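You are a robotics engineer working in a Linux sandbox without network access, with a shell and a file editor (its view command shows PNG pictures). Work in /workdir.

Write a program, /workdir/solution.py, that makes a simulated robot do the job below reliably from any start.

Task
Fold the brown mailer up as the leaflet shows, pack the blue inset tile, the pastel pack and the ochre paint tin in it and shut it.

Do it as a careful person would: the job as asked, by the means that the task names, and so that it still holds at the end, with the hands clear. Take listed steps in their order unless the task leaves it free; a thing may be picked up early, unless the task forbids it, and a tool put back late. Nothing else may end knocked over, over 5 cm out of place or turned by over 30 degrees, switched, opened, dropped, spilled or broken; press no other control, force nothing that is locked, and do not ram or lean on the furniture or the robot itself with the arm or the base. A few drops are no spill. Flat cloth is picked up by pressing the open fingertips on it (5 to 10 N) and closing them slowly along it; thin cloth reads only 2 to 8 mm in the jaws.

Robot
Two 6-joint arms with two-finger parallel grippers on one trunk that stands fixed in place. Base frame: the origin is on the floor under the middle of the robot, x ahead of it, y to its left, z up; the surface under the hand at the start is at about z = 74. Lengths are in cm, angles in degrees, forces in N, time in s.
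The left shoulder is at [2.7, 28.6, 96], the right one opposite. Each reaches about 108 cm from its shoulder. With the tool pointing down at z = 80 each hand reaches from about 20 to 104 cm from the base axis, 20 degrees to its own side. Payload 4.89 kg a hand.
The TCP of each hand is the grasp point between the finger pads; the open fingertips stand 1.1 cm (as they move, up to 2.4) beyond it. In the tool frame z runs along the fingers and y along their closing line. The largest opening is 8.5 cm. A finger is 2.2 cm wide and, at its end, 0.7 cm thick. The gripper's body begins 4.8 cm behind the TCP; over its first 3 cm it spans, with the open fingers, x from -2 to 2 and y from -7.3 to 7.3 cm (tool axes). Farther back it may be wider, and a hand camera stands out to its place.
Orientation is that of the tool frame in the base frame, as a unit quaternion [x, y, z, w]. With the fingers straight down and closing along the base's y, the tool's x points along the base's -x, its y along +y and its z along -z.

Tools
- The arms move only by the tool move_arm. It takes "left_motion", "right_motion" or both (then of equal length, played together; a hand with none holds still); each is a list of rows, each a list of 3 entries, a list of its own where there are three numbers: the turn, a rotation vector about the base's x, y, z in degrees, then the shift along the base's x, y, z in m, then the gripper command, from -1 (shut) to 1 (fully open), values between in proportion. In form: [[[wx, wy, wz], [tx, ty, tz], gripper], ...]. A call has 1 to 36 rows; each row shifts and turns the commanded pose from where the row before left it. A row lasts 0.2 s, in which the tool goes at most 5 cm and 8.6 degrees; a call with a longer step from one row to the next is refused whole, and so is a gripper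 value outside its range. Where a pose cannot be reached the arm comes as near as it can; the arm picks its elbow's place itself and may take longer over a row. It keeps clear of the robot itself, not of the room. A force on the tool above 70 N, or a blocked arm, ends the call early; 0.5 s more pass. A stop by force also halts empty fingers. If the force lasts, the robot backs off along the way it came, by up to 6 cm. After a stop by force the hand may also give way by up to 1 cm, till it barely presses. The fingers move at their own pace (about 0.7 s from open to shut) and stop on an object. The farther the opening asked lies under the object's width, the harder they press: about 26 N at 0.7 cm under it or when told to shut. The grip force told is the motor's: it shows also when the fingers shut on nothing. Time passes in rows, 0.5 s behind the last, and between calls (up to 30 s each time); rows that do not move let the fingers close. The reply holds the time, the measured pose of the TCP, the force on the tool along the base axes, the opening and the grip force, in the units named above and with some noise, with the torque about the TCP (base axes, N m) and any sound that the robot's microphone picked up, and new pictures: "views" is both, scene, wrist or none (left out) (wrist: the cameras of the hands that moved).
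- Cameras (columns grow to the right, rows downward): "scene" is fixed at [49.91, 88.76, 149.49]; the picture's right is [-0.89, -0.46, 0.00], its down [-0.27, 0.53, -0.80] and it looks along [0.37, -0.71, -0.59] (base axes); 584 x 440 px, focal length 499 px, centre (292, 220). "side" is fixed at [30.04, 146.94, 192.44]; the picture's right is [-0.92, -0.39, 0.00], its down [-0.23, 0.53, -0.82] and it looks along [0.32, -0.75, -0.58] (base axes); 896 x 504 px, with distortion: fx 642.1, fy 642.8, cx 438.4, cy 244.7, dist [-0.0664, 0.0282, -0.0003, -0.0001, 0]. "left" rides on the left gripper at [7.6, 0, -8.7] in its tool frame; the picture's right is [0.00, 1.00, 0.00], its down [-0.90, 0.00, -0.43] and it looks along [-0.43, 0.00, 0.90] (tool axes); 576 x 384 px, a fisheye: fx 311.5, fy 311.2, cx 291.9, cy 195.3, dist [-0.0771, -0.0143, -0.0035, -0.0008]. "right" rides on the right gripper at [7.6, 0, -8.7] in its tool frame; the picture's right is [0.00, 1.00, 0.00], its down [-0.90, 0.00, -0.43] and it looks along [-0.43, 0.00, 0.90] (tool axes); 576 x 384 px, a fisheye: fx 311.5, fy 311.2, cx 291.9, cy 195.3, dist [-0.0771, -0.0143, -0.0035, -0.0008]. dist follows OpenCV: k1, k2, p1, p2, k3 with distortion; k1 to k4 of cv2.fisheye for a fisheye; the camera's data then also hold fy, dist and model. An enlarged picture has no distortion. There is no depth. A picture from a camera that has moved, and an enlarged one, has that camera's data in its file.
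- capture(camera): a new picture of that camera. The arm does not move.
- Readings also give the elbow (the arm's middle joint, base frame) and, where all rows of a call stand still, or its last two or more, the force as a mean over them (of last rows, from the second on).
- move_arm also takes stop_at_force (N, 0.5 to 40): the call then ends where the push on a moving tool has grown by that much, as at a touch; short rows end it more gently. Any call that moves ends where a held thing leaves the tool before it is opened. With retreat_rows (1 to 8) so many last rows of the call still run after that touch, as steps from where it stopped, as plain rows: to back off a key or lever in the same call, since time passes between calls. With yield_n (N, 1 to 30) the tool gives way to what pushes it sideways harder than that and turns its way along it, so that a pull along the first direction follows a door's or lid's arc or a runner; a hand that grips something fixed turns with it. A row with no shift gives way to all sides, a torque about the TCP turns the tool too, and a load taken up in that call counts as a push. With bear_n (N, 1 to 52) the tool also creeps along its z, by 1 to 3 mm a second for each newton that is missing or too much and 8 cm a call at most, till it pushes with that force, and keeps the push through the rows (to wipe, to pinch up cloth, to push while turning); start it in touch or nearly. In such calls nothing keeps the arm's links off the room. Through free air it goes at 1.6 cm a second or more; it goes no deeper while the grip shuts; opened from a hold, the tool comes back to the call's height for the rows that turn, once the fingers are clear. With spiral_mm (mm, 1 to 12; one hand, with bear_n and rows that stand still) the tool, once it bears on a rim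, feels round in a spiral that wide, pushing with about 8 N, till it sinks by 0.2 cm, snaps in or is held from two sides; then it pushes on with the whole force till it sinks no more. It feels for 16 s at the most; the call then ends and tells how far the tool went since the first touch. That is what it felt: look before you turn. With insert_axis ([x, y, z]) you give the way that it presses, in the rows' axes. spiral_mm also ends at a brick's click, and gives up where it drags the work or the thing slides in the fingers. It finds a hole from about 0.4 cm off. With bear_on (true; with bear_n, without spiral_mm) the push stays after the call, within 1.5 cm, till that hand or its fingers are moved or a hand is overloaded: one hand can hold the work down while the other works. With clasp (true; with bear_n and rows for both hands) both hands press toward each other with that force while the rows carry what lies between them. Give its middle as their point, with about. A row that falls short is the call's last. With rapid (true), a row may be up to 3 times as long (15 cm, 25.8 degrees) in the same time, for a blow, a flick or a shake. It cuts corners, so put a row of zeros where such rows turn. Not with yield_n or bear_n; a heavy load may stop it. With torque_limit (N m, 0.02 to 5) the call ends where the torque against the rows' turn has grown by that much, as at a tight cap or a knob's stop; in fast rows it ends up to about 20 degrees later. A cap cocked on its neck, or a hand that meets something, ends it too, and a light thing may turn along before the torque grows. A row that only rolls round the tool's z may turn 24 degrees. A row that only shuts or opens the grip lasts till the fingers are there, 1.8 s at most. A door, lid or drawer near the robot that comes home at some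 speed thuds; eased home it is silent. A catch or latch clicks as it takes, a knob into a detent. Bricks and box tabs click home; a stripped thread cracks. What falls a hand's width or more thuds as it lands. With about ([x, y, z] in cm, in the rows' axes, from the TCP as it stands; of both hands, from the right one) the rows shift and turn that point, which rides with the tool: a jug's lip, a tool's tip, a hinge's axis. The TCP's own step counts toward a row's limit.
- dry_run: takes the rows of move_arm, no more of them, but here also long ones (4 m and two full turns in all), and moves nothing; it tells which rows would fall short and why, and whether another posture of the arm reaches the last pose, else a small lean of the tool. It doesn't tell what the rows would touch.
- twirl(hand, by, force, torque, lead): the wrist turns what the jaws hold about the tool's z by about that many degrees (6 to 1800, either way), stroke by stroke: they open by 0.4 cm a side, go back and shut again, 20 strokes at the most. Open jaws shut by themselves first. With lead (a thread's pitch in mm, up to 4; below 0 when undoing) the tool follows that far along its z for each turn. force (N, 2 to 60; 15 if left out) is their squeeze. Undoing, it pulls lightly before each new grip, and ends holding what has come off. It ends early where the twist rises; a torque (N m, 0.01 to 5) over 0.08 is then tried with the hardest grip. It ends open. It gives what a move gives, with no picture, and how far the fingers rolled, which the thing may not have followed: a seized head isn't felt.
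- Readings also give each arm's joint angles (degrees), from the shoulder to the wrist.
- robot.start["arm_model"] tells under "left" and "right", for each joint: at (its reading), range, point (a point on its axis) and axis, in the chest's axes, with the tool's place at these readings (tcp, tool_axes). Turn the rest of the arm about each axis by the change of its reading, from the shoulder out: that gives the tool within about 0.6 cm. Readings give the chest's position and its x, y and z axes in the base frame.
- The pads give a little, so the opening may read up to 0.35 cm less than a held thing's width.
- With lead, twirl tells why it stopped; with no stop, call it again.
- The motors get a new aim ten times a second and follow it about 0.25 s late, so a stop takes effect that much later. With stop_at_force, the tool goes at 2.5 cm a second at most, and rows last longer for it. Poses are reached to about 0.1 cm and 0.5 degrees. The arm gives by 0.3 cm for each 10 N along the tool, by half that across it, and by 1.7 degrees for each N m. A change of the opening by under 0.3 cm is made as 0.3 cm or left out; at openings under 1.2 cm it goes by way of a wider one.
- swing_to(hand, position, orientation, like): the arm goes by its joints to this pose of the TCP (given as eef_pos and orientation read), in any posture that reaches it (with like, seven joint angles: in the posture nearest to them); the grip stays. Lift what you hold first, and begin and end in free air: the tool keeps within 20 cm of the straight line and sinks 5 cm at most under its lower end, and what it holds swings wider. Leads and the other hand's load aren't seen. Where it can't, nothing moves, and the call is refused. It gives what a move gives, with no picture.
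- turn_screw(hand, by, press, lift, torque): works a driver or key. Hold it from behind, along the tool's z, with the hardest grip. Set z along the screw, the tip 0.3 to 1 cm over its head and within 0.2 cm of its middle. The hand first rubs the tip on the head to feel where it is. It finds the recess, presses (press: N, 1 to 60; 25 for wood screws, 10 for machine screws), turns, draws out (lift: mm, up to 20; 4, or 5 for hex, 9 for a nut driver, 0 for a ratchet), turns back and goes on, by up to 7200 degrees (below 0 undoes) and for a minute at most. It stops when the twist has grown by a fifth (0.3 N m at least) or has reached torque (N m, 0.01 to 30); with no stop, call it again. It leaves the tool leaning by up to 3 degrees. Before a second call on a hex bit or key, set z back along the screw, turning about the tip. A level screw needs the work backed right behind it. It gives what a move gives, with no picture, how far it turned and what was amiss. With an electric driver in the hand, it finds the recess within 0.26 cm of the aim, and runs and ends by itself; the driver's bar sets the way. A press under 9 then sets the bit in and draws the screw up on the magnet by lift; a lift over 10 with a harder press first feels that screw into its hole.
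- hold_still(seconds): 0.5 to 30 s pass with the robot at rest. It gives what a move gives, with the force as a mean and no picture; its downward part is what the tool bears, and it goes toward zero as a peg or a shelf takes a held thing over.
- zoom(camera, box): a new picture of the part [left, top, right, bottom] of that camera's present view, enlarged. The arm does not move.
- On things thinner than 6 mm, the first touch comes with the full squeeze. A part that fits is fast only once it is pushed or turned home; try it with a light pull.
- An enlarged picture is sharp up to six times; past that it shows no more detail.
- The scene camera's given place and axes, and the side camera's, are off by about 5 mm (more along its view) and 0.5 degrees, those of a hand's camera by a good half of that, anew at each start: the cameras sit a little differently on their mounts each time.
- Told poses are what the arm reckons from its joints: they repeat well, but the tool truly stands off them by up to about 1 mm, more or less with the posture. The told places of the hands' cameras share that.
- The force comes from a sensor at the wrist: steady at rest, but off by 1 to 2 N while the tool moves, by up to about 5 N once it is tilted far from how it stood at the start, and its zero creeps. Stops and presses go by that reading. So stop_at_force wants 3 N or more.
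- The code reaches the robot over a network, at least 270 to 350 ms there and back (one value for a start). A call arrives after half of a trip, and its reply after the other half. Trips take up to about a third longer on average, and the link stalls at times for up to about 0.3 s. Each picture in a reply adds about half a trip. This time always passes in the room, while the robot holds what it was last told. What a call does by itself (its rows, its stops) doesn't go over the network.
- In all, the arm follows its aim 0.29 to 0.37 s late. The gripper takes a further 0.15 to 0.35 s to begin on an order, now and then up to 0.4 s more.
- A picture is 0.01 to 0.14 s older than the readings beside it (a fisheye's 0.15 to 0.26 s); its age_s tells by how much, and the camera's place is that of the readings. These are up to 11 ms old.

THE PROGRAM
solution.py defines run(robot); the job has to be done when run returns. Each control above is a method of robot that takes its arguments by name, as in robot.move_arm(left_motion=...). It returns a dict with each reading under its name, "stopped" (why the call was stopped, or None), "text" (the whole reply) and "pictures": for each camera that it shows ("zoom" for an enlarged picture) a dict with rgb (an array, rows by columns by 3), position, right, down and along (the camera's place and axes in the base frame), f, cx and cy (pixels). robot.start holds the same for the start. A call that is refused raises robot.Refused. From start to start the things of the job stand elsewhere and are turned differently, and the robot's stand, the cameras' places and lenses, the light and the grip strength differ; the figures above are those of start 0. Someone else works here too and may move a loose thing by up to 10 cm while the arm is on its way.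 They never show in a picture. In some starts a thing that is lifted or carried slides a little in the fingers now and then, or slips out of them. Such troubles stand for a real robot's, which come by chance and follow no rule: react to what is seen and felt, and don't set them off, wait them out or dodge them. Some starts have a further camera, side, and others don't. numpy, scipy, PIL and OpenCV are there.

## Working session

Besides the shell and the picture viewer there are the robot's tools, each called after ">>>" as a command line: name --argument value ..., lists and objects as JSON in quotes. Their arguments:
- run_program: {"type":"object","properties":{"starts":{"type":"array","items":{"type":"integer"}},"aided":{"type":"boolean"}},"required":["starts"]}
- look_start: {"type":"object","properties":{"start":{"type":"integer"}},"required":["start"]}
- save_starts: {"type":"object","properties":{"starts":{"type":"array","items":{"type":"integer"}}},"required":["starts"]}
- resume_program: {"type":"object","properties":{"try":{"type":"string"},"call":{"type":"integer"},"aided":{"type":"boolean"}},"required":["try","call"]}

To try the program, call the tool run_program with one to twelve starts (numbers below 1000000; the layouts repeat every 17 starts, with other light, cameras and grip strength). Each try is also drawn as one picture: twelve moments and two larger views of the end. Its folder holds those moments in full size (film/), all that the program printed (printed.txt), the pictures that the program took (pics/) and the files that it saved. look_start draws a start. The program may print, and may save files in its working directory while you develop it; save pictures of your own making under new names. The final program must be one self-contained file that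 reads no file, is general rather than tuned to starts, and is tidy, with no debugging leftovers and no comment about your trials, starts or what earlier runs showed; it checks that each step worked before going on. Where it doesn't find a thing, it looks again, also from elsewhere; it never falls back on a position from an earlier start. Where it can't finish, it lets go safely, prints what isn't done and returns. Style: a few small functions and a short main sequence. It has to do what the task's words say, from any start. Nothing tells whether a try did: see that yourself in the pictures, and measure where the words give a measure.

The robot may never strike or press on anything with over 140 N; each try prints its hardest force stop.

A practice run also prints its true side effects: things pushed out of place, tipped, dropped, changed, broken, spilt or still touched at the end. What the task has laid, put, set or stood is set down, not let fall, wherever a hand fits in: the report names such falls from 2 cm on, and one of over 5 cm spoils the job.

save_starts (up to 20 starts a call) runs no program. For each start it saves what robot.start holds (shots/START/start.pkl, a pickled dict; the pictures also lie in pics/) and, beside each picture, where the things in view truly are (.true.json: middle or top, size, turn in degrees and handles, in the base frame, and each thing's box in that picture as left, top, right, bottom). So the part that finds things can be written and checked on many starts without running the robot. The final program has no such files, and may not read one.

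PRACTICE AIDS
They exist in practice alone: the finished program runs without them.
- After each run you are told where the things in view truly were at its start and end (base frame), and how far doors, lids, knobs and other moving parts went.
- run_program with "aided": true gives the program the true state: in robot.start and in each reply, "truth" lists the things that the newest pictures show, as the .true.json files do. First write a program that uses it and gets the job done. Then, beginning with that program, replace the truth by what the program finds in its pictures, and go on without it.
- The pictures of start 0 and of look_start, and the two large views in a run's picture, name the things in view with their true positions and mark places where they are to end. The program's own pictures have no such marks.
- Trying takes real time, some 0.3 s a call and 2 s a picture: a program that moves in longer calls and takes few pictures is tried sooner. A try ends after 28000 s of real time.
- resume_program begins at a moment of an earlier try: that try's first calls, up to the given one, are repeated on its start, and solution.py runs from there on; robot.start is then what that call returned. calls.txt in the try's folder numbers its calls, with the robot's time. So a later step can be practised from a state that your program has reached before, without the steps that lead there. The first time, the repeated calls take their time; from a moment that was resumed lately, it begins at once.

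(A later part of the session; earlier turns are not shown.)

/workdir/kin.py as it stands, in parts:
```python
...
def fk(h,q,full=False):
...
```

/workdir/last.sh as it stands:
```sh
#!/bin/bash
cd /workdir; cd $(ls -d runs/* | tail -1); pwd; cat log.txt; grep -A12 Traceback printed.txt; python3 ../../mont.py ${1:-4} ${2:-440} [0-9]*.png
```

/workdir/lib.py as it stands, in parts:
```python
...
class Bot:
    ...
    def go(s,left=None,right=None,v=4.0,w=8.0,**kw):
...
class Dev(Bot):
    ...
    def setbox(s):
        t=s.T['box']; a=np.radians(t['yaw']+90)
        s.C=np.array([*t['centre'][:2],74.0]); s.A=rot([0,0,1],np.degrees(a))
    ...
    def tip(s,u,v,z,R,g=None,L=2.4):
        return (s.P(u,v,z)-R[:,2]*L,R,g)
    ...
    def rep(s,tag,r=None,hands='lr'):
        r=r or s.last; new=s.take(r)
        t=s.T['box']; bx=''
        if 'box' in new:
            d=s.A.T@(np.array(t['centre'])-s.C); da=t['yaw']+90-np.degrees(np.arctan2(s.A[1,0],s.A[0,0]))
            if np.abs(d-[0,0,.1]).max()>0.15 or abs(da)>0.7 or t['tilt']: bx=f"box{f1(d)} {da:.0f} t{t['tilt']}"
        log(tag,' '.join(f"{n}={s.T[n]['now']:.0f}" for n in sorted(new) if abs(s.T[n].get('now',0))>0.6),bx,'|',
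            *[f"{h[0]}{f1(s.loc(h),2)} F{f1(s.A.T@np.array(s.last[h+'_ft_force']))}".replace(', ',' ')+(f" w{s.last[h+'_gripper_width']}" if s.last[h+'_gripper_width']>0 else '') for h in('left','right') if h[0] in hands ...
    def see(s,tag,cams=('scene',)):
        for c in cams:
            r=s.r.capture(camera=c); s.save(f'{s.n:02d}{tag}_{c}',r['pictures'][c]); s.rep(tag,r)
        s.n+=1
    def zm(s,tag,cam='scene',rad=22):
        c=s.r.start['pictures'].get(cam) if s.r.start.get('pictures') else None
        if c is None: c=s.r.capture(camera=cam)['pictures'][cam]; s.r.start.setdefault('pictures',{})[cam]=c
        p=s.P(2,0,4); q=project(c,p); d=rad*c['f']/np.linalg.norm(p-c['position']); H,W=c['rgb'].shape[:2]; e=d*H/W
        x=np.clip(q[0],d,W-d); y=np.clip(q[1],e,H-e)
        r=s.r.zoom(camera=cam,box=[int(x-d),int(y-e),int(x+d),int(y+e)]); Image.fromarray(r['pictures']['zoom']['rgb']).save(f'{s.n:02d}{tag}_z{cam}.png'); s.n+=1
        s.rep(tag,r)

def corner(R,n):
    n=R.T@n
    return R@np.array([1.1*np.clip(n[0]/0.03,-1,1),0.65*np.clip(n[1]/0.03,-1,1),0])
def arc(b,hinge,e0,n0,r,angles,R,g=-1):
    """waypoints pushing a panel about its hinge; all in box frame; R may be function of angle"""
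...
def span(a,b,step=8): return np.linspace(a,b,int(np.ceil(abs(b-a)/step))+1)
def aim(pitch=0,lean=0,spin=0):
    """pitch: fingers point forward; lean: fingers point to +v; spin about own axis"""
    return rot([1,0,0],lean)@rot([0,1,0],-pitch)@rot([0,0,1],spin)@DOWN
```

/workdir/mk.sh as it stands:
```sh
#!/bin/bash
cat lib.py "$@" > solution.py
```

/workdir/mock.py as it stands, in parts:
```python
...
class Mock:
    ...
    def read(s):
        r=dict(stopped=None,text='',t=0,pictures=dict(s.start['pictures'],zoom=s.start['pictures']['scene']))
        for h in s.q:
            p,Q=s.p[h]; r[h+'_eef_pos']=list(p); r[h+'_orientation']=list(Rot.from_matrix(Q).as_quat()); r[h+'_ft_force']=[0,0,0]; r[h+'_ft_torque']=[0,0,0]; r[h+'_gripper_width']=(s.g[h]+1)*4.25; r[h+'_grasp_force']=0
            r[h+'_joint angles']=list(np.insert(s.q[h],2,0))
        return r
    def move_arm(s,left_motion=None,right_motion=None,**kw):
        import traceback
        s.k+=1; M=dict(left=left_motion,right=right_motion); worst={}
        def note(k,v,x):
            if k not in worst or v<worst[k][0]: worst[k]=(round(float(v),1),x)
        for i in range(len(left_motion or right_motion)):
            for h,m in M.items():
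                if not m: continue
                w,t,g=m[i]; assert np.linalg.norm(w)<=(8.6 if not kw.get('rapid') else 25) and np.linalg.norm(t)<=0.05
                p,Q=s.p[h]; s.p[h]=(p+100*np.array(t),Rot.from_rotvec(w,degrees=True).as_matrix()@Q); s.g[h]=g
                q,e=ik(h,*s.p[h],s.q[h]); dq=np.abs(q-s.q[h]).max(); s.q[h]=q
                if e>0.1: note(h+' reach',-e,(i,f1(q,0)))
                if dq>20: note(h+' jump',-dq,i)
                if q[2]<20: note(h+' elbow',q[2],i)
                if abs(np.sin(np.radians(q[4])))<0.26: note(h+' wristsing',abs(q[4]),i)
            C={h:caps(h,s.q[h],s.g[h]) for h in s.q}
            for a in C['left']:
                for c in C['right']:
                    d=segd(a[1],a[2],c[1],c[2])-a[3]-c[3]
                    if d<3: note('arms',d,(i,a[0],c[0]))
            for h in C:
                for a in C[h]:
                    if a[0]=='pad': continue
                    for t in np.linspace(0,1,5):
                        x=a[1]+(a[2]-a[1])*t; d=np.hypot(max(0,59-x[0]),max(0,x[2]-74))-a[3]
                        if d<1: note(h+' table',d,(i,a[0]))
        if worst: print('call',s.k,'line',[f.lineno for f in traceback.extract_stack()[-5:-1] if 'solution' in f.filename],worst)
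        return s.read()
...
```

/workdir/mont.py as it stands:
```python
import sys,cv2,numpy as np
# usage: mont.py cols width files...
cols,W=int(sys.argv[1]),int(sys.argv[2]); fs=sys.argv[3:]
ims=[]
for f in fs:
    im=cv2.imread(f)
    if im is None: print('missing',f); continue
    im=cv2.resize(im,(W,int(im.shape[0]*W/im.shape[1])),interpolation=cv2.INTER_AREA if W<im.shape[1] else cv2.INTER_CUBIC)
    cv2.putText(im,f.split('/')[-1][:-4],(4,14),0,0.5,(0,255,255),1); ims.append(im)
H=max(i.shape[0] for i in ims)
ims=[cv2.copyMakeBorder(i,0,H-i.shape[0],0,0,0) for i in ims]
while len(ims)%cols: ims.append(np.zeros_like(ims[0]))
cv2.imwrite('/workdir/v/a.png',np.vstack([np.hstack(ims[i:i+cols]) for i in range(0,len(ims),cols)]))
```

```bash
cd /workdir; ./last.sh 4 440
```

```text
/workdir/runs/013_start10
x  box[0.7, -0.9, 0.1] 1 t0 | l[3.54 0.0 3.53] F[-0.8 -0.6 0.2] w5.91 r[-1.04 -31.01 18.57] F[-0.2 -0.3 0.4]
      ! right hand out of reach, approached as far as the arm can: row 11 (row 11: the arm would meet the robot's body; short by 2.0 cm and 0.0 degrees)
a   | l[1.5 2.03 1.22] F[0.5 -1.1 0.3] r[-17.9 -5.9 0.07] F[1.0 -0.8 0.2]
t: 25.4
left_eef_pos: [63.16, -1.48, 77.2]
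left_orientation: [-0.004, 0.955, -0.297, 0.0]
left_ft_force: [0.5, -1.1, 0.3]
left_ft_torque: [0.17, 0.05, -0.02]
left_gripper_width: 0.0
left_grasp_force: 34.5
left_joint angles: [15.5, 44.0, 0.0, 99.0, 153.6, 57.0, 19.1]
left_elbow: [34.31, 33.37, 126.6]
right_eef_pos: [42.21, -11.45, 75.73]
right_orientation: [0.024, 0.92, 0.086, 0.382]
right_ft_force: [1.0, -0.8, 0.2]
right_ft_torque: [0.05, 0.14, 0.13]
right_gripper_width: 0.0
right_grasp_force: 25.9
right_joint angles: [31.1, 49.4, 0.0, 144.0, 237.7, 104.2, 28.3]
right_elbow: [33.32, -24.71, 123.62]
right hand out of reach, approached as far as the arm can: row 11 (row 11: the arm would meet the robot's body; short by 2.0 cm and 0.0 degrees)
left joints allow a turn about the tool's z of: [190.0, -150.0]
right joints allow a turn about the tool's z of: [140.0, -200.0]
chest position: [-0.01, 0.01, 96.0]
chest axes: [[1.0, 0.0, 0.0], [0.0, 1.0, 0.0], [0.0, 0.0, 1.0]]
hold   | l[1.52 2.01 0.47] F[-2.7 0.2 12.2] r[-17.9 -5.92 0.06] F[0.8 -0.7 0.1]
      ! right hand out of reach, approached as far as the arm can: row 1 (row 1: the arm would meet the robot's body; short by 2.1 cm and 0.0 degrees)
a   | l[1.52 2.01 0.47] F[-2.4 0.5 12.0] r[-17.91 -5.92 0.06] F[0.9 -0.6 -0.1]
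F60 F=1 box[0.7, 0.1, 0.1] 3 t0 | l[1.76 2.09 0.5] F[3.5 0.6 10.8] r[-9.86 -6.61 3.58] F[1.2 -1.2 -0.3]
back F=1 box[0.7, 0.1, 0.1] 3 t0 | l[1.75 2.08 0.5] F[3.0 0.6 10.6] r[-11.22 -6.5 2.32] F[1.2 -1.1 0.3]
F90 F=1 box[0.7, 0.1, 0.1] 3 t0 | l[1.75 2.08 0.5] F[2.8 0.8 11.1] r[-7.33 -5.93 4.43] F[1.0 -1.0 -0.1]
back F=1 box[0.7, -0.0, 0.1] 3 t0 | l[1.74 2.07 0.5] F[2.6 0.9 10.8] r[-11.2 -6.51 2.27] F[1.2 -0.8 0.3]
F110 F=1 box[0.7, -0.0, 0.1] 3 t0 | l[1.74 2.07 0.5] F[2.1 0.4 11.1] r[-5.57 -5.28 4.31] F[1.2 -1.0 0.0]
back F=1 box[0.7, -0.0, 0.1] 3 t0 | l[1.73 2.06 0.5] F[1.9 0.9 11.0] r[-11.65 -6.55 1.71] F[0.9 -1.0 0.0]
F125 F=1 box[0.7, -0.0, 0.1] 3 t0 | l[1.72 2.06 0.49] F[1.8 0.3 11.1] r[-4.44 -5.22 3.74] F[0.8 -1.7 -0.1]
back F=1 box[0.7, -0.0, 0.1] 3 t0 | l[1.72 2.05 0.5] F[2.0 0.4 11.1] r[-11.19 -6.59 2.32] F[1.4 -0.9 0.4]
later F=1 box[0.7, -0.0, 0.1] 3 t0 | l[1.72 2.05 0.5] F[2.0 0.4 11.1] r[-11.19 -6.59 2.32] F[1.4 -0.9 0.4]
F F=1 box[0.7, -0.0, 0.1] 3 t0 | l[1.72 2.05 0.5] F[2.0 0.4 11.1] r[-11.19 -6.59 2.32] F[1.4 -0.9 0.4]
```

```bash
cd /workdir; python3 -c "
from kin import *
np.set_printoptions(precision=1,suppress=True)
print(fk('right',[31.1,49.4,144.0,237.7,104.2,28.3],True)[2])"
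python3 - <<'E'
s=open('/workdir/mock.py').read()
s=s.replace("            for h in C:\n","""            for h in C:
                w=fk(h,s.q[h],True)[2][3:5]; d=min(np.hypot(max(0,x[0]-15),max(0,x[2]-80)) for x in w)
                if d<11: note(h+' body',d,i)
""")
open('/workdir/mock.py','w').write(s)
E
cat > t.py <<'E'
def edge_arc(b,hinge,e0,n0,L,angles,R,up):
    """carry the free edge (radius L) on the finger's face, `up` cm from its tip"""
    out=[]
    for a in angles:
        t=np.radians(a); e=np.cos(t)*np.array(e0)+np.sin(t)*np.array(n0); n=np.cos(t)*np.array(n0)-np.sin(t)*np.array(e0)
        p=np.array(hinge)+L*e-0.15*n+R[:,2]*(up(a) if callable(up) else up)-corner(R,np.array(n0)-np.array(e0)*1.0)
        out.append(b.tip(*p,b.A@R,-1))
    return out
def run(robot):
    b=Dev(robot); b.see('x',['scene']); b.setbox()
    RL=b.A@aim(0,-35)
    RR=aim(33,0); H=([-6.4,-6,.15],[-1,0,0],[0,0,1])
    w=edge_arc(b,*H,6.3,span(-10,48),RR,2.0)
    b.go(left=[b.tip(1.5,2,5,RL,-1),b.tip(1.5,2,1.2,RL,-1)],right=[b.tip(-15.5,-6,5,b.A@RR,-1),b.tip(-15.5,-6,-2.5,b.A@RR)]); b.rep('a')
    b.go(left=[b.tip(1.5,2,0.0,RL,-1)],v=0.3); b.rep('hold')
    b.go(right=w,v=1);  b.see('lift',['right'])
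    for a in (60,90,110,125):
        way=arc(b,*H,4.6,span(50,a),RR)
        b.go(right=way,v=1); b.see(f'F{a}',['right'])
        b.go(right=way[::-1]+[b.tip(-14.5,-6,3,b.A@RR)],v=1); b.see('back',['right'])
    robot.hold_still(seconds=20); b.see('later',['right']); b.zm('F')
E
./mk.sh t.py; python3 mock.py 10
```

```text
[[  6.  -42.   96. ]
 [ -1.1 -30.2  96. ]
 [ 33.3 -24.7 123.7]
 [ 25.5 -29.4  85.5]
 [ 18.9 -18.5  85.5]
 [ 32.1 -13.5  85.6]]
```

>>> resume_program --try "runs/011_start10" --call 11 --aided true

```text
start 10: the program ran to its end; ended at 84 s after 25 calls; force stops 0; side effects: order box is still touched; picture: runs/014_start10/film.png
truly, at the start (base frame, cm): brown mailer middle [69.8, -6.6, 74.1], turned -85.0 degrees; blue inset tile middle [67.7, 30.1, 74.8], turned -88.0 degrees; brown mailer inside top [70.2, -6.6, 74.3], turned -85.0 degrees; pastel pack middle [71.6, -40.9, 74.8], turned -16.0 degrees; ochre paint tin middle [91.8, -38.0, 74.8], turned -88.0 degrees; brown mailer left inner wall middle [67.9, 13.7, 74.1], turned to 0.0 degrees (shut 90.0, open 0.0); brown mailer left front ear middle [59.2, 5.3, 74.1], turned to -0.0 degrees (shut 90.0, open 0.0); brown mailer left wall top middle [68.2, 10.3, 74.1], turned to 0.0 degrees (shut 90.0, open 0.0); brown mailer left outer wall middle [68.5, 6.8, 74.1], turned to 0.0 degrees (shut 90.0, open 0.0); brown mailer right inner wall middle [71.6, -27.0, 74.1], turned to 0.0 degrees (shut 90.0, open 0.0); brown mailer left back ear middle [78.0, 7.0, 74.1], turned to 0.0 degrees (shut 90.0, open 0.0); brown mailer right wall top middle [71.3, -23.6, 74.1], turned to 0.0 degrees (shut 90.0, open 0.0); brown mailer right front ear middle [61.5, -20.3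, 74.1], turned to -0.0 degrees (shut 90.0, open 0.0); brown mailer front wall middle [60.3, -7.5, 74.1], turned to 0.0 degrees (shut 90.0, open 0.0); brown mailer right outer wall middle [71.0, -20.1, 74.1], turned to 0.0 degrees (shut 90.0, open 0.0); brown mailer right back ear middle [80.3, -18.6, 74.1], turned to 0.0 degrees (shut 90.0, open 0.0)
truly, at the end (base frame, cm): brown mailer middle [62.1, -4.9, 74.1], turned -87.0 degrees; blue inset tile middle [67.7, 30.1, 74.8], turned -88.0 degrees; brown mailer inside top [62.5, -4.9, 74.3], turned -87.0 degrees; pastel pack middle [71.6, -40.9, 74.8], turned -16.0 degrees; ochre paint tin middle [91.8, -38.0, 74.8], turned -88.0 degrees; brown mailer back wall middle [71.7, -4.3, 74.1], turned to 0.0 degrees (shut 90.0, open 0.0); brown mailer front wall middle [52.8, -5.4, 75.2], turned to 20.2 degrees (shut 90.0, open 0.0); brown mailer left outer wall middle [61.3, 8.6, 74.2], turned to 0.0 degrees (shut 90.0, open 0.0); brown mailer right front ear middle [53.6, -18.3, 75.2], turned to -0.0 degrees (shut 90.0, open 0.0); brown mailer left back ear middle [70.8, 8.5, 74.2], turned to 0.0 degrees (shut 90.0, open 0.0); brown mailer left wall top middle [61.1, 12.1, 74.2], turned to -0.0 degrees (shut 90.0, open 0.0); brown mailer left front ear middle [52.1, 7.4, 75.2], turned to -0.0 degrees (shut 90.0, open 0.0); brown mailer right outer wall middle [62.9, -18.4, 74.2], turned to 0.0 degrees (shut 90.0, open 0.0); brown mailer left inner wall middle [60.9, 15.5, 74.2], turned to -0.0 degrees (shut 90.0, open 0.0); brown mailer lid middle [81.0, -3.8, 74.2], turned to -0.0 degrees (shut 90.0, open 0.0); brown mailer right back ear middle [72.3, -17.2, 74.2], turned to 0.0 degrees (shut 90.0, open 0.0)
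truly, parts that move: brown mailer left inner wall turns from 90 (shut) to 0 (open) degrees: 0 at the start, 0 to 0 on the way, -0 at the end; brown mailer left front ear turns from 90 (shut) to 0 (open) degrees: -0 at the start, -0 to -0 on the way, -0 at the end; brown mailer left wall top turns from 90 (shut) to 0 (open) degrees: 0 at the start, 0 to 0 on the way, -0 at the end; brown mailer left outer wall turns from 90 (shut) to 0 (open) degrees: 0 at the start, 0 to 0.1 on the way, 0 at the end; brown mailer right inner wall turns from 90 (shut) to 0 (open) degrees: 0 at the start, 0 to 0 on the way, -0 at the end; brown mailer left back ear turns from 90 (shut) to 0 (open) degrees: 0 at the start, 0 to 0 on the way, 0 at the end; brown mailer right wall top turns from 90 (shut) to 0 (open) degrees: 0 at the start, 0 to 0 on the way, -0 at the end; brown mailer right front ear turns from 90 (shut) to 0 (open) degrees: -0 at the start, -0 to -0 on the way, -0 at the end
```

```bash
cd /workdir; ./last.sh 4 440
```

```text
/workdir/runs/014_start10
x  box[0.7, -0.9, 0.1] 1 t0 | l[3.54 0.0 3.53] F[-0.8 -0.6 0.2] w5.91 r[-1.04 -31.01 18.57] F[-0.2 -0.3 0.4]
a   | l[1.5 2.03 1.22] F[0.4 -0.9 0.0] r[-15.42 -5.94 -2.39] F[0.8 -0.7 0.2]
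hold   | l[1.5 2.03 0.48] F[-2.3 -0.2 10.4] r[-15.44 -5.95 -2.38] F[0.9 -0.6 0.4]
lift F=44 box[0.2, -0.0, 0.2] 1 t0 | l[1.67 2.04 0.5] F[2.5 -0.4 10.3] r[-10.66 -5.97 2.49] F[-3.1 -3.2 -2.3]
F60 B=1 F=54 box[0.2, -0.0, 0.3] 1 t1 | l[1.71 2.04 0.6] F[2.8 0.1 11.3] r[-9.77 -5.99 3.45] F[-2.4 -2.0 -3.3]
back F=26 box[0.2, -0.0, 0.1] 1 t0 | l[1.67 2.03 0.51] F[2.8 -0.4 9.6] r[-14.47 -5.94 3.07] F[1.3 -1.2 0.5]
F90 F=23 box[0.5, -0.0, 0.1] 2 t0 | l[1.72 2.13 0.5] F[3.1 2.3 10.2] r[-7.46 -5.95 4.24] F[0.3 -1.2 0.0]
back F=20 box[0.4, -0.0, 0.1] 2 t0 | l[1.71 2.12 0.5] F[3.0 1.5 9.9] r[-14.44 -5.92 3.06] F[0.5 -1.0 -0.1]
F110 F=20 box[0.4, -0.0, 0.1] 2 t0 | l[1.7 2.11 0.5] F[2.6 1.7 10.1] r[-5.89 -5.93 4.0] F[0.6 -1.0 0.2]
back F=20 box[0.4, -0.0, 0.1] 2 t0 | l[1.7 2.11 0.5] F[2.3 1.6 10.2] r[-14.47 -5.97 3.03] F[0.7 -1.5 0.1]
F125 F=20 box[0.4, -0.0, 0.1] 2 t0 | l[1.69 2.1 0.5] F[2.0 1.7 10.1] r[-4.8 -5.92 3.51] F[0.4 -1.1 0.2]
back F=20 box[0.4, -0.0, 0.1] 2 t0 | l[1.68 2.09 0.5] F[2.0 1.4 10.1] r[-14.46 -5.98 3.08] F[0.9 -1.3 -0.2]
later F=20 box[0.4, -0.0, 0.1] 2 t0 | l[1.68 2.09 0.5] F[2.0 1.4 10.1] r[-14.46 -5.98 3.08] F[0.9 -1.3 -0.2]
F F=20 box[0.4, -0.0, 0.1] 2 t0 | l[1.68 2.09 0.5] F[2.0 1.4 10.1] r[-14.46 -5.98 3.08] F[0.9 -1.3 -0.2]
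```

```bash
cd /workdir; python3 - <<'E'
s=open('t.py').read()
a=s.index("def run(")
open('lib.py','a').write(s[:a])
open('t.py','w').write('''def run(robot):
    b=Dev(robot); b.see('x',['scene']); b.setbox()
    RL=b.A@aim(0,-35)
    RR=aim(33,0); H=([-6.4,-6,.15],[-1,0,0],[0,0,1])
    w=edge_arc(b,*H,6.3,span(-10,48),RR,2.0)
    b.go(left=[b.tip(3.5,2,5,RL,-1),b.tip(3.5,2,1.2,RL,-1)],right=[b.tip(-15.5,-6,5,b.A@RR,-1),b.tip(-15.5,-6,-2.5,b.A@RR)]); b.rep('a')
    b.go(left=[b.tip(3.5,2,-0.2,RL,-1)],v=0.3); b.rep('hold')
    b.go(right=w,v=1);  b.see('lift',['right'])
    for a in (90,110,130,150,165):
        way=arc(b,*H,4.6,span(50,a),RR)
        b.go(right=way,v=1); b.see(f'F{a}',['right'])
        b.go(right=way[::-1],v=1); b.see('back',['right'])
        if a==110: robot.hold_still(seconds=15); b.see('later',['right'])
    robot.hold_still(seconds=20); b.see('later',['right']); b.zm('F')
''')
E
./mk.sh t.py; python3 mock.py 10
```

```text
(no output)
```

>>> resume_program --try "runs/011_start10" --call 11 --aided true

```text
start 10: the program ran to its end; ended at 109 s after 31 calls; force stops 0; side effects: order box is still touched; picture: runs/015_start10/film.png
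truly, at the start (base frame, cm): brown mailer middle [69.8, -6.6, 74.1], turned -85.0 degrees; blue inset tile middle [67.7, 30.1, 74.8], turned -88.0 degrees; brown mailer inside top [70.2, -6.6, 74.3], turned -85.0 degrees; pastel pack middle [71.6, -40.9, 74.8], turned -16.0 degrees; ochre paint tin middle [91.8, -38.0, 74.8], turned -88.0 degrees; brown mailer left inner wall middle [67.9, 13.7, 74.1], turned to 0.0 degrees (shut 90.0, open 0.0); brown mailer left front ear middle [59.2, 5.3, 74.1], turned to -0.0 degrees (shut 90.0, open 0.0); brown mailer left wall top middle [68.2, 10.3, 74.1], turned to 0.0 degrees (shut 90.0, open 0.0); brown mailer left outer wall middle [68.5, 6.8, 74.1], turned to 0.0 degrees (shut 90.0, open 0.0); brown mailer right inner wall middle [71.6, -27.0, 74.1], turned to 0.0 degrees (shut 90.0, open 0.0); brown mailer left back ear middle [78.0, 7.0, 74.1], turned to 0.0 degrees (shut 90.0, open 0.0); brown mailer right wall top middle [71.3, -23.6, 74.1], turned to 0.0 degrees (shut 90.0, open 0.0); brown mailer right front ear middle [61.5, -20.3, 74.1], turned to -0.0 degrees (shut 90.0, open 0.0); brown mailer front wall middle [60.3, -7.5, 74.1], turned to 0.0 degrees (shut 90.0, open 0.0); brown mailer right outer wall middle [71.0, -20.1, 74.1], turned to 0.0 degrees (shut 90.0, open 0.0); brown mailer right back ear middle [80.3, -18.6, 74.1], turned to 0.0 degrees (shut 90.0, open 0.0)
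truly, at the end (base frame, cm): brown mailer middle [63.1, -5.4, 74.1], turned -82.0 degrees; blue inset tile middle [67.7, 30.1, 74.8], turned -88.0 degrees; brown mailer inside top [63.5, -5.3, 74.3], turned -82.0 degrees; pastel pack middle [71.6, -40.9, 74.8], turned -16.0 degrees; ochre paint tin middle [91.8, -38.0, 74.8], turned -88.0 degrees; brown mailer front wall middle [56.3, -6.2, 77.2], turned to 81.3 degrees (shut 90.0, open 0.0); brown mailer back wall middle [72.6, -4.1, 74.1], turned to 0.0 degrees (shut 90.0, open 0.0); brown mailer left outer wall middle [61.4, 8.0, 74.2], turned to 0.5 degrees (shut 90.0, open 0.0); brown mailer right front ear middle [57.7, -19.0, 77.1], turned to -7.5 degrees (shut 90.0, open 0.0); brown mailer left back ear middle [70.8, 8.6, 74.2], turned to 0.1 degrees (shut 90.0, open 0.0); brown mailer left front ear middle [54.3, 6.4, 77.1], turned to -7.5 degrees (shut 90.0, open 0.0); brown mailer left wall top middle [60.9, 11.5, 74.2], turned to -0.1 degrees (shut 90.0, open 0.0); brown mailer lid middle [81.9, -2.9, 74.2], turned to -0.0 degrees (shut 90.0, open 0.0); brown mailer left inner wall middle [60.5, 14.9, 74.2], turned to -0.0 degrees (shut 90.0, open 0.0); brown mailer right outer wall middle [64.9, -18.7, 74.2], turned to 0.2 degrees (shut 90.0, open 0.0); brown mailer right back ear middle [74.2, -16.9, 74.2], turned to 0.1 degrees (shut 90.0, open 0.0)
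truly, parts that move: brown mailer left inner wall turns from 90 (shut) to 0 (open) degrees: 0 at the start, 0 to 0 on the way, -0 at the end; brown mailer left front ear turns from 90 (shut) to 0 (open) degrees: -0 at the start, -20.1 to -0 on the way, -7.5 at the end; brown mailer left wall top turns from 90 (shut) to 0 (open) degrees: 0 at the start, -0.1 to 0 on the way, -0.1 at the end; brown mailer left outer wall turns from 90 (shut) to 0 (open) degrees: 0 at the start, 0 to 0.5 on the way, 0.5 at the end; brown mailer right inner wall turns from 90 (shut) to 0 (open) degrees: 0 at the start, 0 to 0 on the way, -0 at the end; brown mailer left back ear turns from 90 (shut) to 0 (open) degrees: 0 at the start, 0 to 0.1 on the way, 0.1 at the end; brown mailer right wall top turns from 90 (shut) to 0 (open) degrees: 0 at the start, 0 to 0 on the way, -0 at the end; brown mailer right front ear turns from 90 (shut) to 0 (open) degrees: -0 at the start, -20.1 to -0 on the way, -7.5 at the end
```

```bash
cd /workdir; ./last.sh 4 440
```

```text
/workdir/runs/015_start10
x  box[0.7, -0.9, 0.1] 1 t0 | l[3.54 0.0 3.53] F[-0.8 -0.6 0.2] w5.91 r[-1.04 -31.01 18.57] F[-0.2 -0.3 0.4]
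a   | l[3.5 2.01 1.23] F[0.2 -0.9 -0.3] r[-15.44 -5.95 -2.38] F[0.7 -0.7 0.1]
hold   | l[3.51 1.99 0.47] F[-3.3 0.5 14.1] r[-15.46 -5.96 -2.39] F[0.9 -0.8 0.5]
lift B=1 F=42 box[0.2, -0.0, 0.3] 1 t1 | l[3.74 2.0 0.54] F[3.3 -0.4 14.4] r[-10.65 -5.98 2.47] F[-3.9 -2.8 -1.9]
F90 B=1 F=82 box[0.3, -0.0, 0.2] 1 t1 | l[3.76 1.99 0.52] F[3.6 -0.9 13.8] r[-7.62 -5.97 4.16] F[-3.9 -1.7 -2.1]
back F=49 box[0.3, -0.0, 0.1] 1 t0 | l[3.73 2.0 0.47] F[3.5 -1.0 13.2] r[-10.38 -5.98 3.1] F[0.5 -0.9 0.4]
F110 F=103 box[0.3, -0.0, 0.1] 1 t0 | l[3.72 2.0 0.47] F[3.9 -1.1 13.4] r[-5.98 -5.92 4.12] F[-3.3 -0.4 3.1]
back F=53 box[0.3, -0.0, 0.1] 1 t0 | l[3.72 2.0 0.47] F[3.5 -1.0 13.1] r[-10.38 -5.95 3.08] F[1.0 -1.3 0.1]
later F=53 box[0.3, -0.0, 0.1] 1 t0 | l[3.72 2.0 0.47] F[3.5 -1.0 13.1] r[-10.38 -5.95 3.08] F[1.0 -1.3 0.1]
F130 F=124 box[0.3, -0.0, 0.1] 1 t0 | l[3.69 2.0 0.47] F[2.6 -0.9 12.9] r[-4.48 -5.93 3.44] F[-2.2 -0.5 3.8]
back F=65 box[0.3, -0.0, 0.1] 1 t0 | l[3.68 1.99 0.47] F[2.7 -0.5 13.3] r[-10.37 -6.0 3.08] F[0.8 -1.6 0.0]
F150 F=137 eFL=-5 eFR=-5 box[1.2, -0.4, 0.1] 6 t0 | l[3.69 2.09 0.47] F[1.3 1.4 13.4] r[-1.72 -5.94 3.28] F[-5.2 -1.9 1.9]
back F=75 eFL=-1 eFR=-1 box[1.2, -0.4, 0.1] 6 t0 | l[3.69 2.08 0.47] F[1.3 1.3 13.5] r[-10.35 -5.97 3.03] F[1.1 -1.2 0.7]
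F165 F=144 eFL=-20 eFR=-20 box[1.5, -0.4, 0.1] 6 t0 | l[3.72 2.07 0.47] F[2.8 0.7 12.6] r[-1.22 -5.95 2.68] F[-7.8 -1.6 10.5]
back F=81 eFL=-8 eFR=-8 box[1.5, -0.4, 0.1] 6 t0 | l[3.71 2.06 0.47] F[2.1 1.1 13.4] r[-10.37 -5.98 3.1] F[0.6 -0.9 -0.1]
later F=81 eFL=-8 eFR=-8 box[1.4, -0.5, 0.1] 7 t0 | l[3.71 2.06 0.47] F[2.1 1.1 13.4] r[-10.37 -5.98 3.1] F[0.6 -0.9 -0.1]
F F=81 eFL=-8 eFR=-8 box[1.4, -0.5, 0.1] 7 t0 | l[3.71 2.06 0.47] F[2.1 1.1 13.4] r[-10.37 -5.98 3.1] F[0.6 -0.9 -0.1]
```

```bash
cd /workdir && ls && cat lib.py && cat t.py && cat mk.sh last.sh
```

```text
kin.py
last.sh
lib.py
mk.sh
mock.py
mont.py
ortho.py
pics
runs
shots
solution.py
start0
t.py
v
import json, pickle
import numpy as np, cv2
from scipy.spatial.transform import Rotation as Rot
from PIL import Image

def unit(v):
    v=np.asarray(v,float); return v/np.linalg.norm(v)
def frame(z,y):
    z=unit(z); y=np.asarray(y,float); y=unit(y-z*(y@z))
    return np.column_stack([np.cross(y,z),y,z])
DOWN=frame([0,0,-1],[0,1,0])
def rot(axis,deg): return Rot.from_rotvec(unit(axis)*np.radians(deg)).as_matrix()

class Bot:
    def __init__(s,robot):
        s.r=robot; s.last=robot.start; s.grip={h:2*min(1,robot.start[h+'_gripper_width']/8.5)-1 for h in('left','right')}
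        s.n=0; s.cmd={h:s.pose(h) for h in s.grip}
    def pose(s,h):
        return np.array(s.last[h+'_eef_pos']),Rot.from_quat(s.last[h+'_orientation']).as_matrix()
    def rows(s,h,way,v=4.0,w=8.0):
        p,R=s.cmd[h]; g=s.grip[h]; out=[]
        for wp in way:
            q,Q=wp[0],wp[1]
            q=p if q is None else np.asarray(q,float); Q=R if Q is None else Q
            if len(wp)>2 and wp[2] is not None: g=wp[2]
            rv=Rot.from_matrix(Q@R.T).as_rotvec(degrees=True)
            n=max(1,int(np.ceil(max(np.linalg.norm(q-p)/v,np.linalg.norm(rv)/w))))
            out+=[(p+(q-p)*k/n,Rot.from_rotvec(rv*k/n,degrees=True).as_matrix()@R,g) for k in range(1,n+1)]
            p,R=q,Q
        return out
    def go(s,left=None,right=None,v=4.0,w=8.0,**kw):
        M={h:s.rows(h,x,v,w) for h,x in(('left',left),('right',right)) if x}
        n=max(map(len,M.values()))
        for m in M.values(): m+=[m[-1]]*(n-len(m))
        for i in range(0,n,36):
            A={}
            for h,m in M.items():
                A[h+'_motion']=[]
                for q,Q,g in m[i:i+36]:
                    p,R=s.cmd[h]; A[h+'_motion'].append([Rot.from_matrix(Q@R.T).as_rotvec(degrees=True).tolist(),((q-p)/100).tolist(),g]); s.cmd[h]=(q,Q); s.grip[h]=g
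            s.last=s.r.move_arm(**A,**kw)
            why=s.last['stopped']
            for l in s.last['text'].split('\n'):
                if not any(l.startswith(k) for k in('t:','left_','right_','chest','left joints','right joints')) and l.strip(): log('      !',l[:200])
            if why or 'out of reach' in s.last['text']:
                for h in M: s.cmd[h]=s.pose(h)
                if why and 'left the tool' in why:
                    k=i+int(why.split('row')[1].split()[0].strip(':,'))
                    log('   (resume)')
                    return s.go(**{h:m[min(k,n-1):] for h,m in M.items()},v=max(v,4),w=8.5,**kw)
                break
        return s.last
    def save(s,name,pic):
        Image.fromarray(pic['rgb']).save(name+'.png'); pickle.dump(pic,open(name+'.pkl','wb'))
    def cap(s,cam,name):
        p=s.r.capture(camera=cam)['pictures'][cam]; s.save(name,p); return p
    def zoom(s,cam,box,name):
        p=s.r.zoom(camera=cam,box=box)['pictures']['zoom']; s.save(name,p); return p

def project(c,P):
    d=np.asarray(P,float)-c['position']
    x,y,z=d@c['right'],d@c['down'],d@c['along']
    if c.get('model')=='fisheye':
        r=np.hypot(x,y)+1e-9; t=np.arctan2(r,z); k=c['dist']
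        s=t*(1+k[0]*t**2+k[1]*t**4+k[2]*t**6+k[3]*t**8)/r; x,y=x*s,y*s
    else:
        x,y=x/z,y/z
        if c.get('model')=='radial':
            k=c['dist']; r2=x*x+y*y; s=1+k[0]*r2+k[1]*r2**2+k[4]*r2**3
            x,y=x*s+2*k[2]*x*y+k[3]*(r2+2*x*x),y*s+k[2]*(r2+2*y*y)+2*k[3]*x*y
    return np.stack([c['f']*x+c['cx'],c.get('fy',c['f'])*y+c['cy']],-1)

def log(*a):
    with open('log.txt','a') as f: print(*a,file=f)
def f1(x,n=1): return np.round(np.asarray(x,float),n).tolist()
SHORT={'front wall':'F','back wall':'B','lid':'LID','left front ear':'eFL','right front ear':'eFR','left back ear':'eBL','right back ear':'eBR','left outer wall':'oL','right outer wall':'oR','left wall top':'tL','right wall top':'tR','left inner wall':'iL','right inner wall':'iR','tuck flap':'TF','left lid wing':'wL','right lid wing':'wR'}
class Dev(Bot):
    def __init__(s,robot):
        super().__init__(robot); s.T={}; s.take(robot.start); s.C=np.array([61,-4,74.]); s.A=np.eye(3)
        for h in('left','right'):
            if robot.start[h+'_gripper_width']<0.2: s.grip[h]=-1
    def take(s,r):
        new=[]
        for t in r.get('truth') or []:
            n=t['name'].replace('brown mailer','').strip() or 'box'; n=SHORT.get(n,n); s.T[n]=t; new.append(n)
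        return new
    def setbox(s):
        t=s.T['box']; a=np.radians(t['yaw']+90)
        s.C=np.array([*t['centre'][:2],74.0]); s.A=rot([0,0,1],np.degrees(a))
    def P(s,u,v,z): return s.C+s.A@np.array([u,v,z],float)
    def F(s,z,y): return s.A@frame(z,y)
    def tip(s,u,v,z,R,g=None,L=2.4):
        return (s.P(u,v,z)-R[:,2]*L,R,g)
    def loc(s,h,L=2.4):
        p,R=s.pose(h); return s.A.T@(p+R[:,2]*L-s.C)
    def rep(s,tag,r=None,hands='lr'):
        r=r or s.last; new=s.take(r)
        t=s.T['box']; bx=''
        if 'box' in new:
            d=s.A.T@(np.array(t['centre'])-s.C); da=t['yaw']+90-np.degrees(np.arctan2(s.A[1,0],s.A[0,0]))
            if np.abs(d-[0,0,.1]).max()>0.15 or abs(da)>0.7 or t['tilt']: bx=f"box{f1(d)} {da:.0f} t{t['tilt']}"
        log(tag,' '.join(f"{n}={s.T[n]['now']:.0f}" for n in sorted(new) if abs(s.T[n].get('now',0))>0.6),bx,'|',
            *[f"{h[0]}{f1(s.loc(h),2)} F{f1(s.A.T@np.array(s.last[h+'_ft_force']))}".replace(', ',' ')+(f" w{s.last[h+'_gripper_width']}" if s.last[h+'_gripper_width']>0 else '') for h in('left','right') if h[0] in hands])
    def see(s,tag,cams=('scene',)):
        for c in cams:
            r=s.r.capture(camera=c); s.save(f'{s.n:02d}{tag}_{c}',r['pictures'][c]); s.rep(tag,r)
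        s.n+=1
    def zm(s,tag,cam='scene',rad=22):
        c=s.r.start['pictures'].get(cam) if s.r.start.get('pictures') else None
        if c is None: c=s.r.capture(camera=cam)['pictures'][cam]; s.r.start.setdefault('pictures',{})[cam]=c
        p=s.P(2,0,4); q=project(c,p); d=rad*c['f']/np.linalg.norm(p-c['position']); H,W=c['rgb'].shape[:2]; e=d*H/W
        x=np.clip(q[0],d,W-d); y=np.clip(q[1],e,H-e)
        r=s.r.zoom(camera=cam,box=[int(x-d),int(y-e),int(x+d),int(y+e)]); Image.fromarray(r['pictures']['zoom']['rgb']).save(f'{s.n:02d}{tag}_z{cam}.png'); s.n+=1
        s.rep(tag,r)

def corner(R,n):
    n=R.T@n
    return R@np.array([1.1*np.clip(n[0]/0.03,-1,1),0.65*np.clip(n[1]/0.03,-1,1),0])
def arc(b,hinge,e0,n0,r,angles,R,g=-1):
    """waypoints pushing a panel about its hinge; all in box frame; R may be function of angle"""
    out=[]
    for a in angles:
        t=np.radians(a); e=np.cos(t)*np.array(e0)+np.sin(t)*np.array(n0); n=np.cos(t)*np.array(n0)-np.sin(t)*np.array(e0)
        Q=R(a) if callable(R) else R; rr=r(a) if callable(r) else r
        p=np.array(hinge)+rr*e-0.15*n-corner(Q,n)
        out.append(b.tip(*p,b.A@Q,g))
    return out
def span(a,b,step=8): return np.linspace(a,b,int(np.ceil(abs(b-a)/step))+1)
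def aim(pitch=0,lean=0,spin=0):
    """pitch: fingers point forward; lean: fingers point to +v; spin about own axis"""
    return rot([1,0,0],lean)@rot([0,1,0],-pitch)@rot([0,0,1],spin)@DOWN
def edge_arc(b,hinge,e0,n0,L,angles,R,up):
    """carry the free edge (radius L) on the finger's face, `up` cm from its tip"""
    out=[]
    for a in angles:
        t=np.radians(a); e=np.cos(t)*np.array(e0)+np.sin(t)*np.array(n0); n=np.cos(t)*np.array(n0)-np.sin(t)*np.array(e0)
        p=np.array(hinge)+L*e-0.15*n+R[:,2]*(up(a) if callable(up) else up)-corner(R,np.array(n0)-np.array(e0)*1.0)
        out.append(b.tip(*p,b.A@R,-1))
    return out
def run(robot):
    b=Dev(robot); b.see('x',['scene']); b.setbox()
    RL=b.A@aim(0,-35)
    RR=aim(33,0); H=([-6.4,-6,.15],[-1,0,0],[0,0,1])
    w=edge_arc(b,*H,6.3,span(-10,48),RR,2.0)
    b.go(left=[b.tip(3.5,2,5,RL,-1),b.tip(3.5,2,1.2,RL,-1)],right=[b.tip(-15.5,-6,5,b.A@RR,-1),b.tip(-15.5,-6,-2.5,b.A@RR)]); b.rep('a')
    b.go(left=[b.tip(3.5,2,-0.2,RL,-1)],v=0.3); b.rep('hold')
    b.go(right=w,v=1);  b.see('lift',['right'])
    for a in (90,110,130,150,165):
        way=arc(b,*H,4.6,span(50,a),RR)
        b.go(right=way,v=1); b.see(f'F{a}',['right'])
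        b.go(right=way[::-1],v=1); b.see('back',['right'])
        if a==110: robot.hold_still(seconds=15); b.see('later',['right'])
    robot.hold_still(seconds=20); b.see('later',['right']); b.zm('F')
#!/bin/bash
cat lib.py "$@" > solution.py
#!/bin/bash
cd /workdir; cd $(ls -d runs/* | tail -1); pwd; cat log.txt; grep -A12 Traceback printed.txt; python3 ../../mont.py ${1:-4} ${2:-440} [0-9]*.png
```

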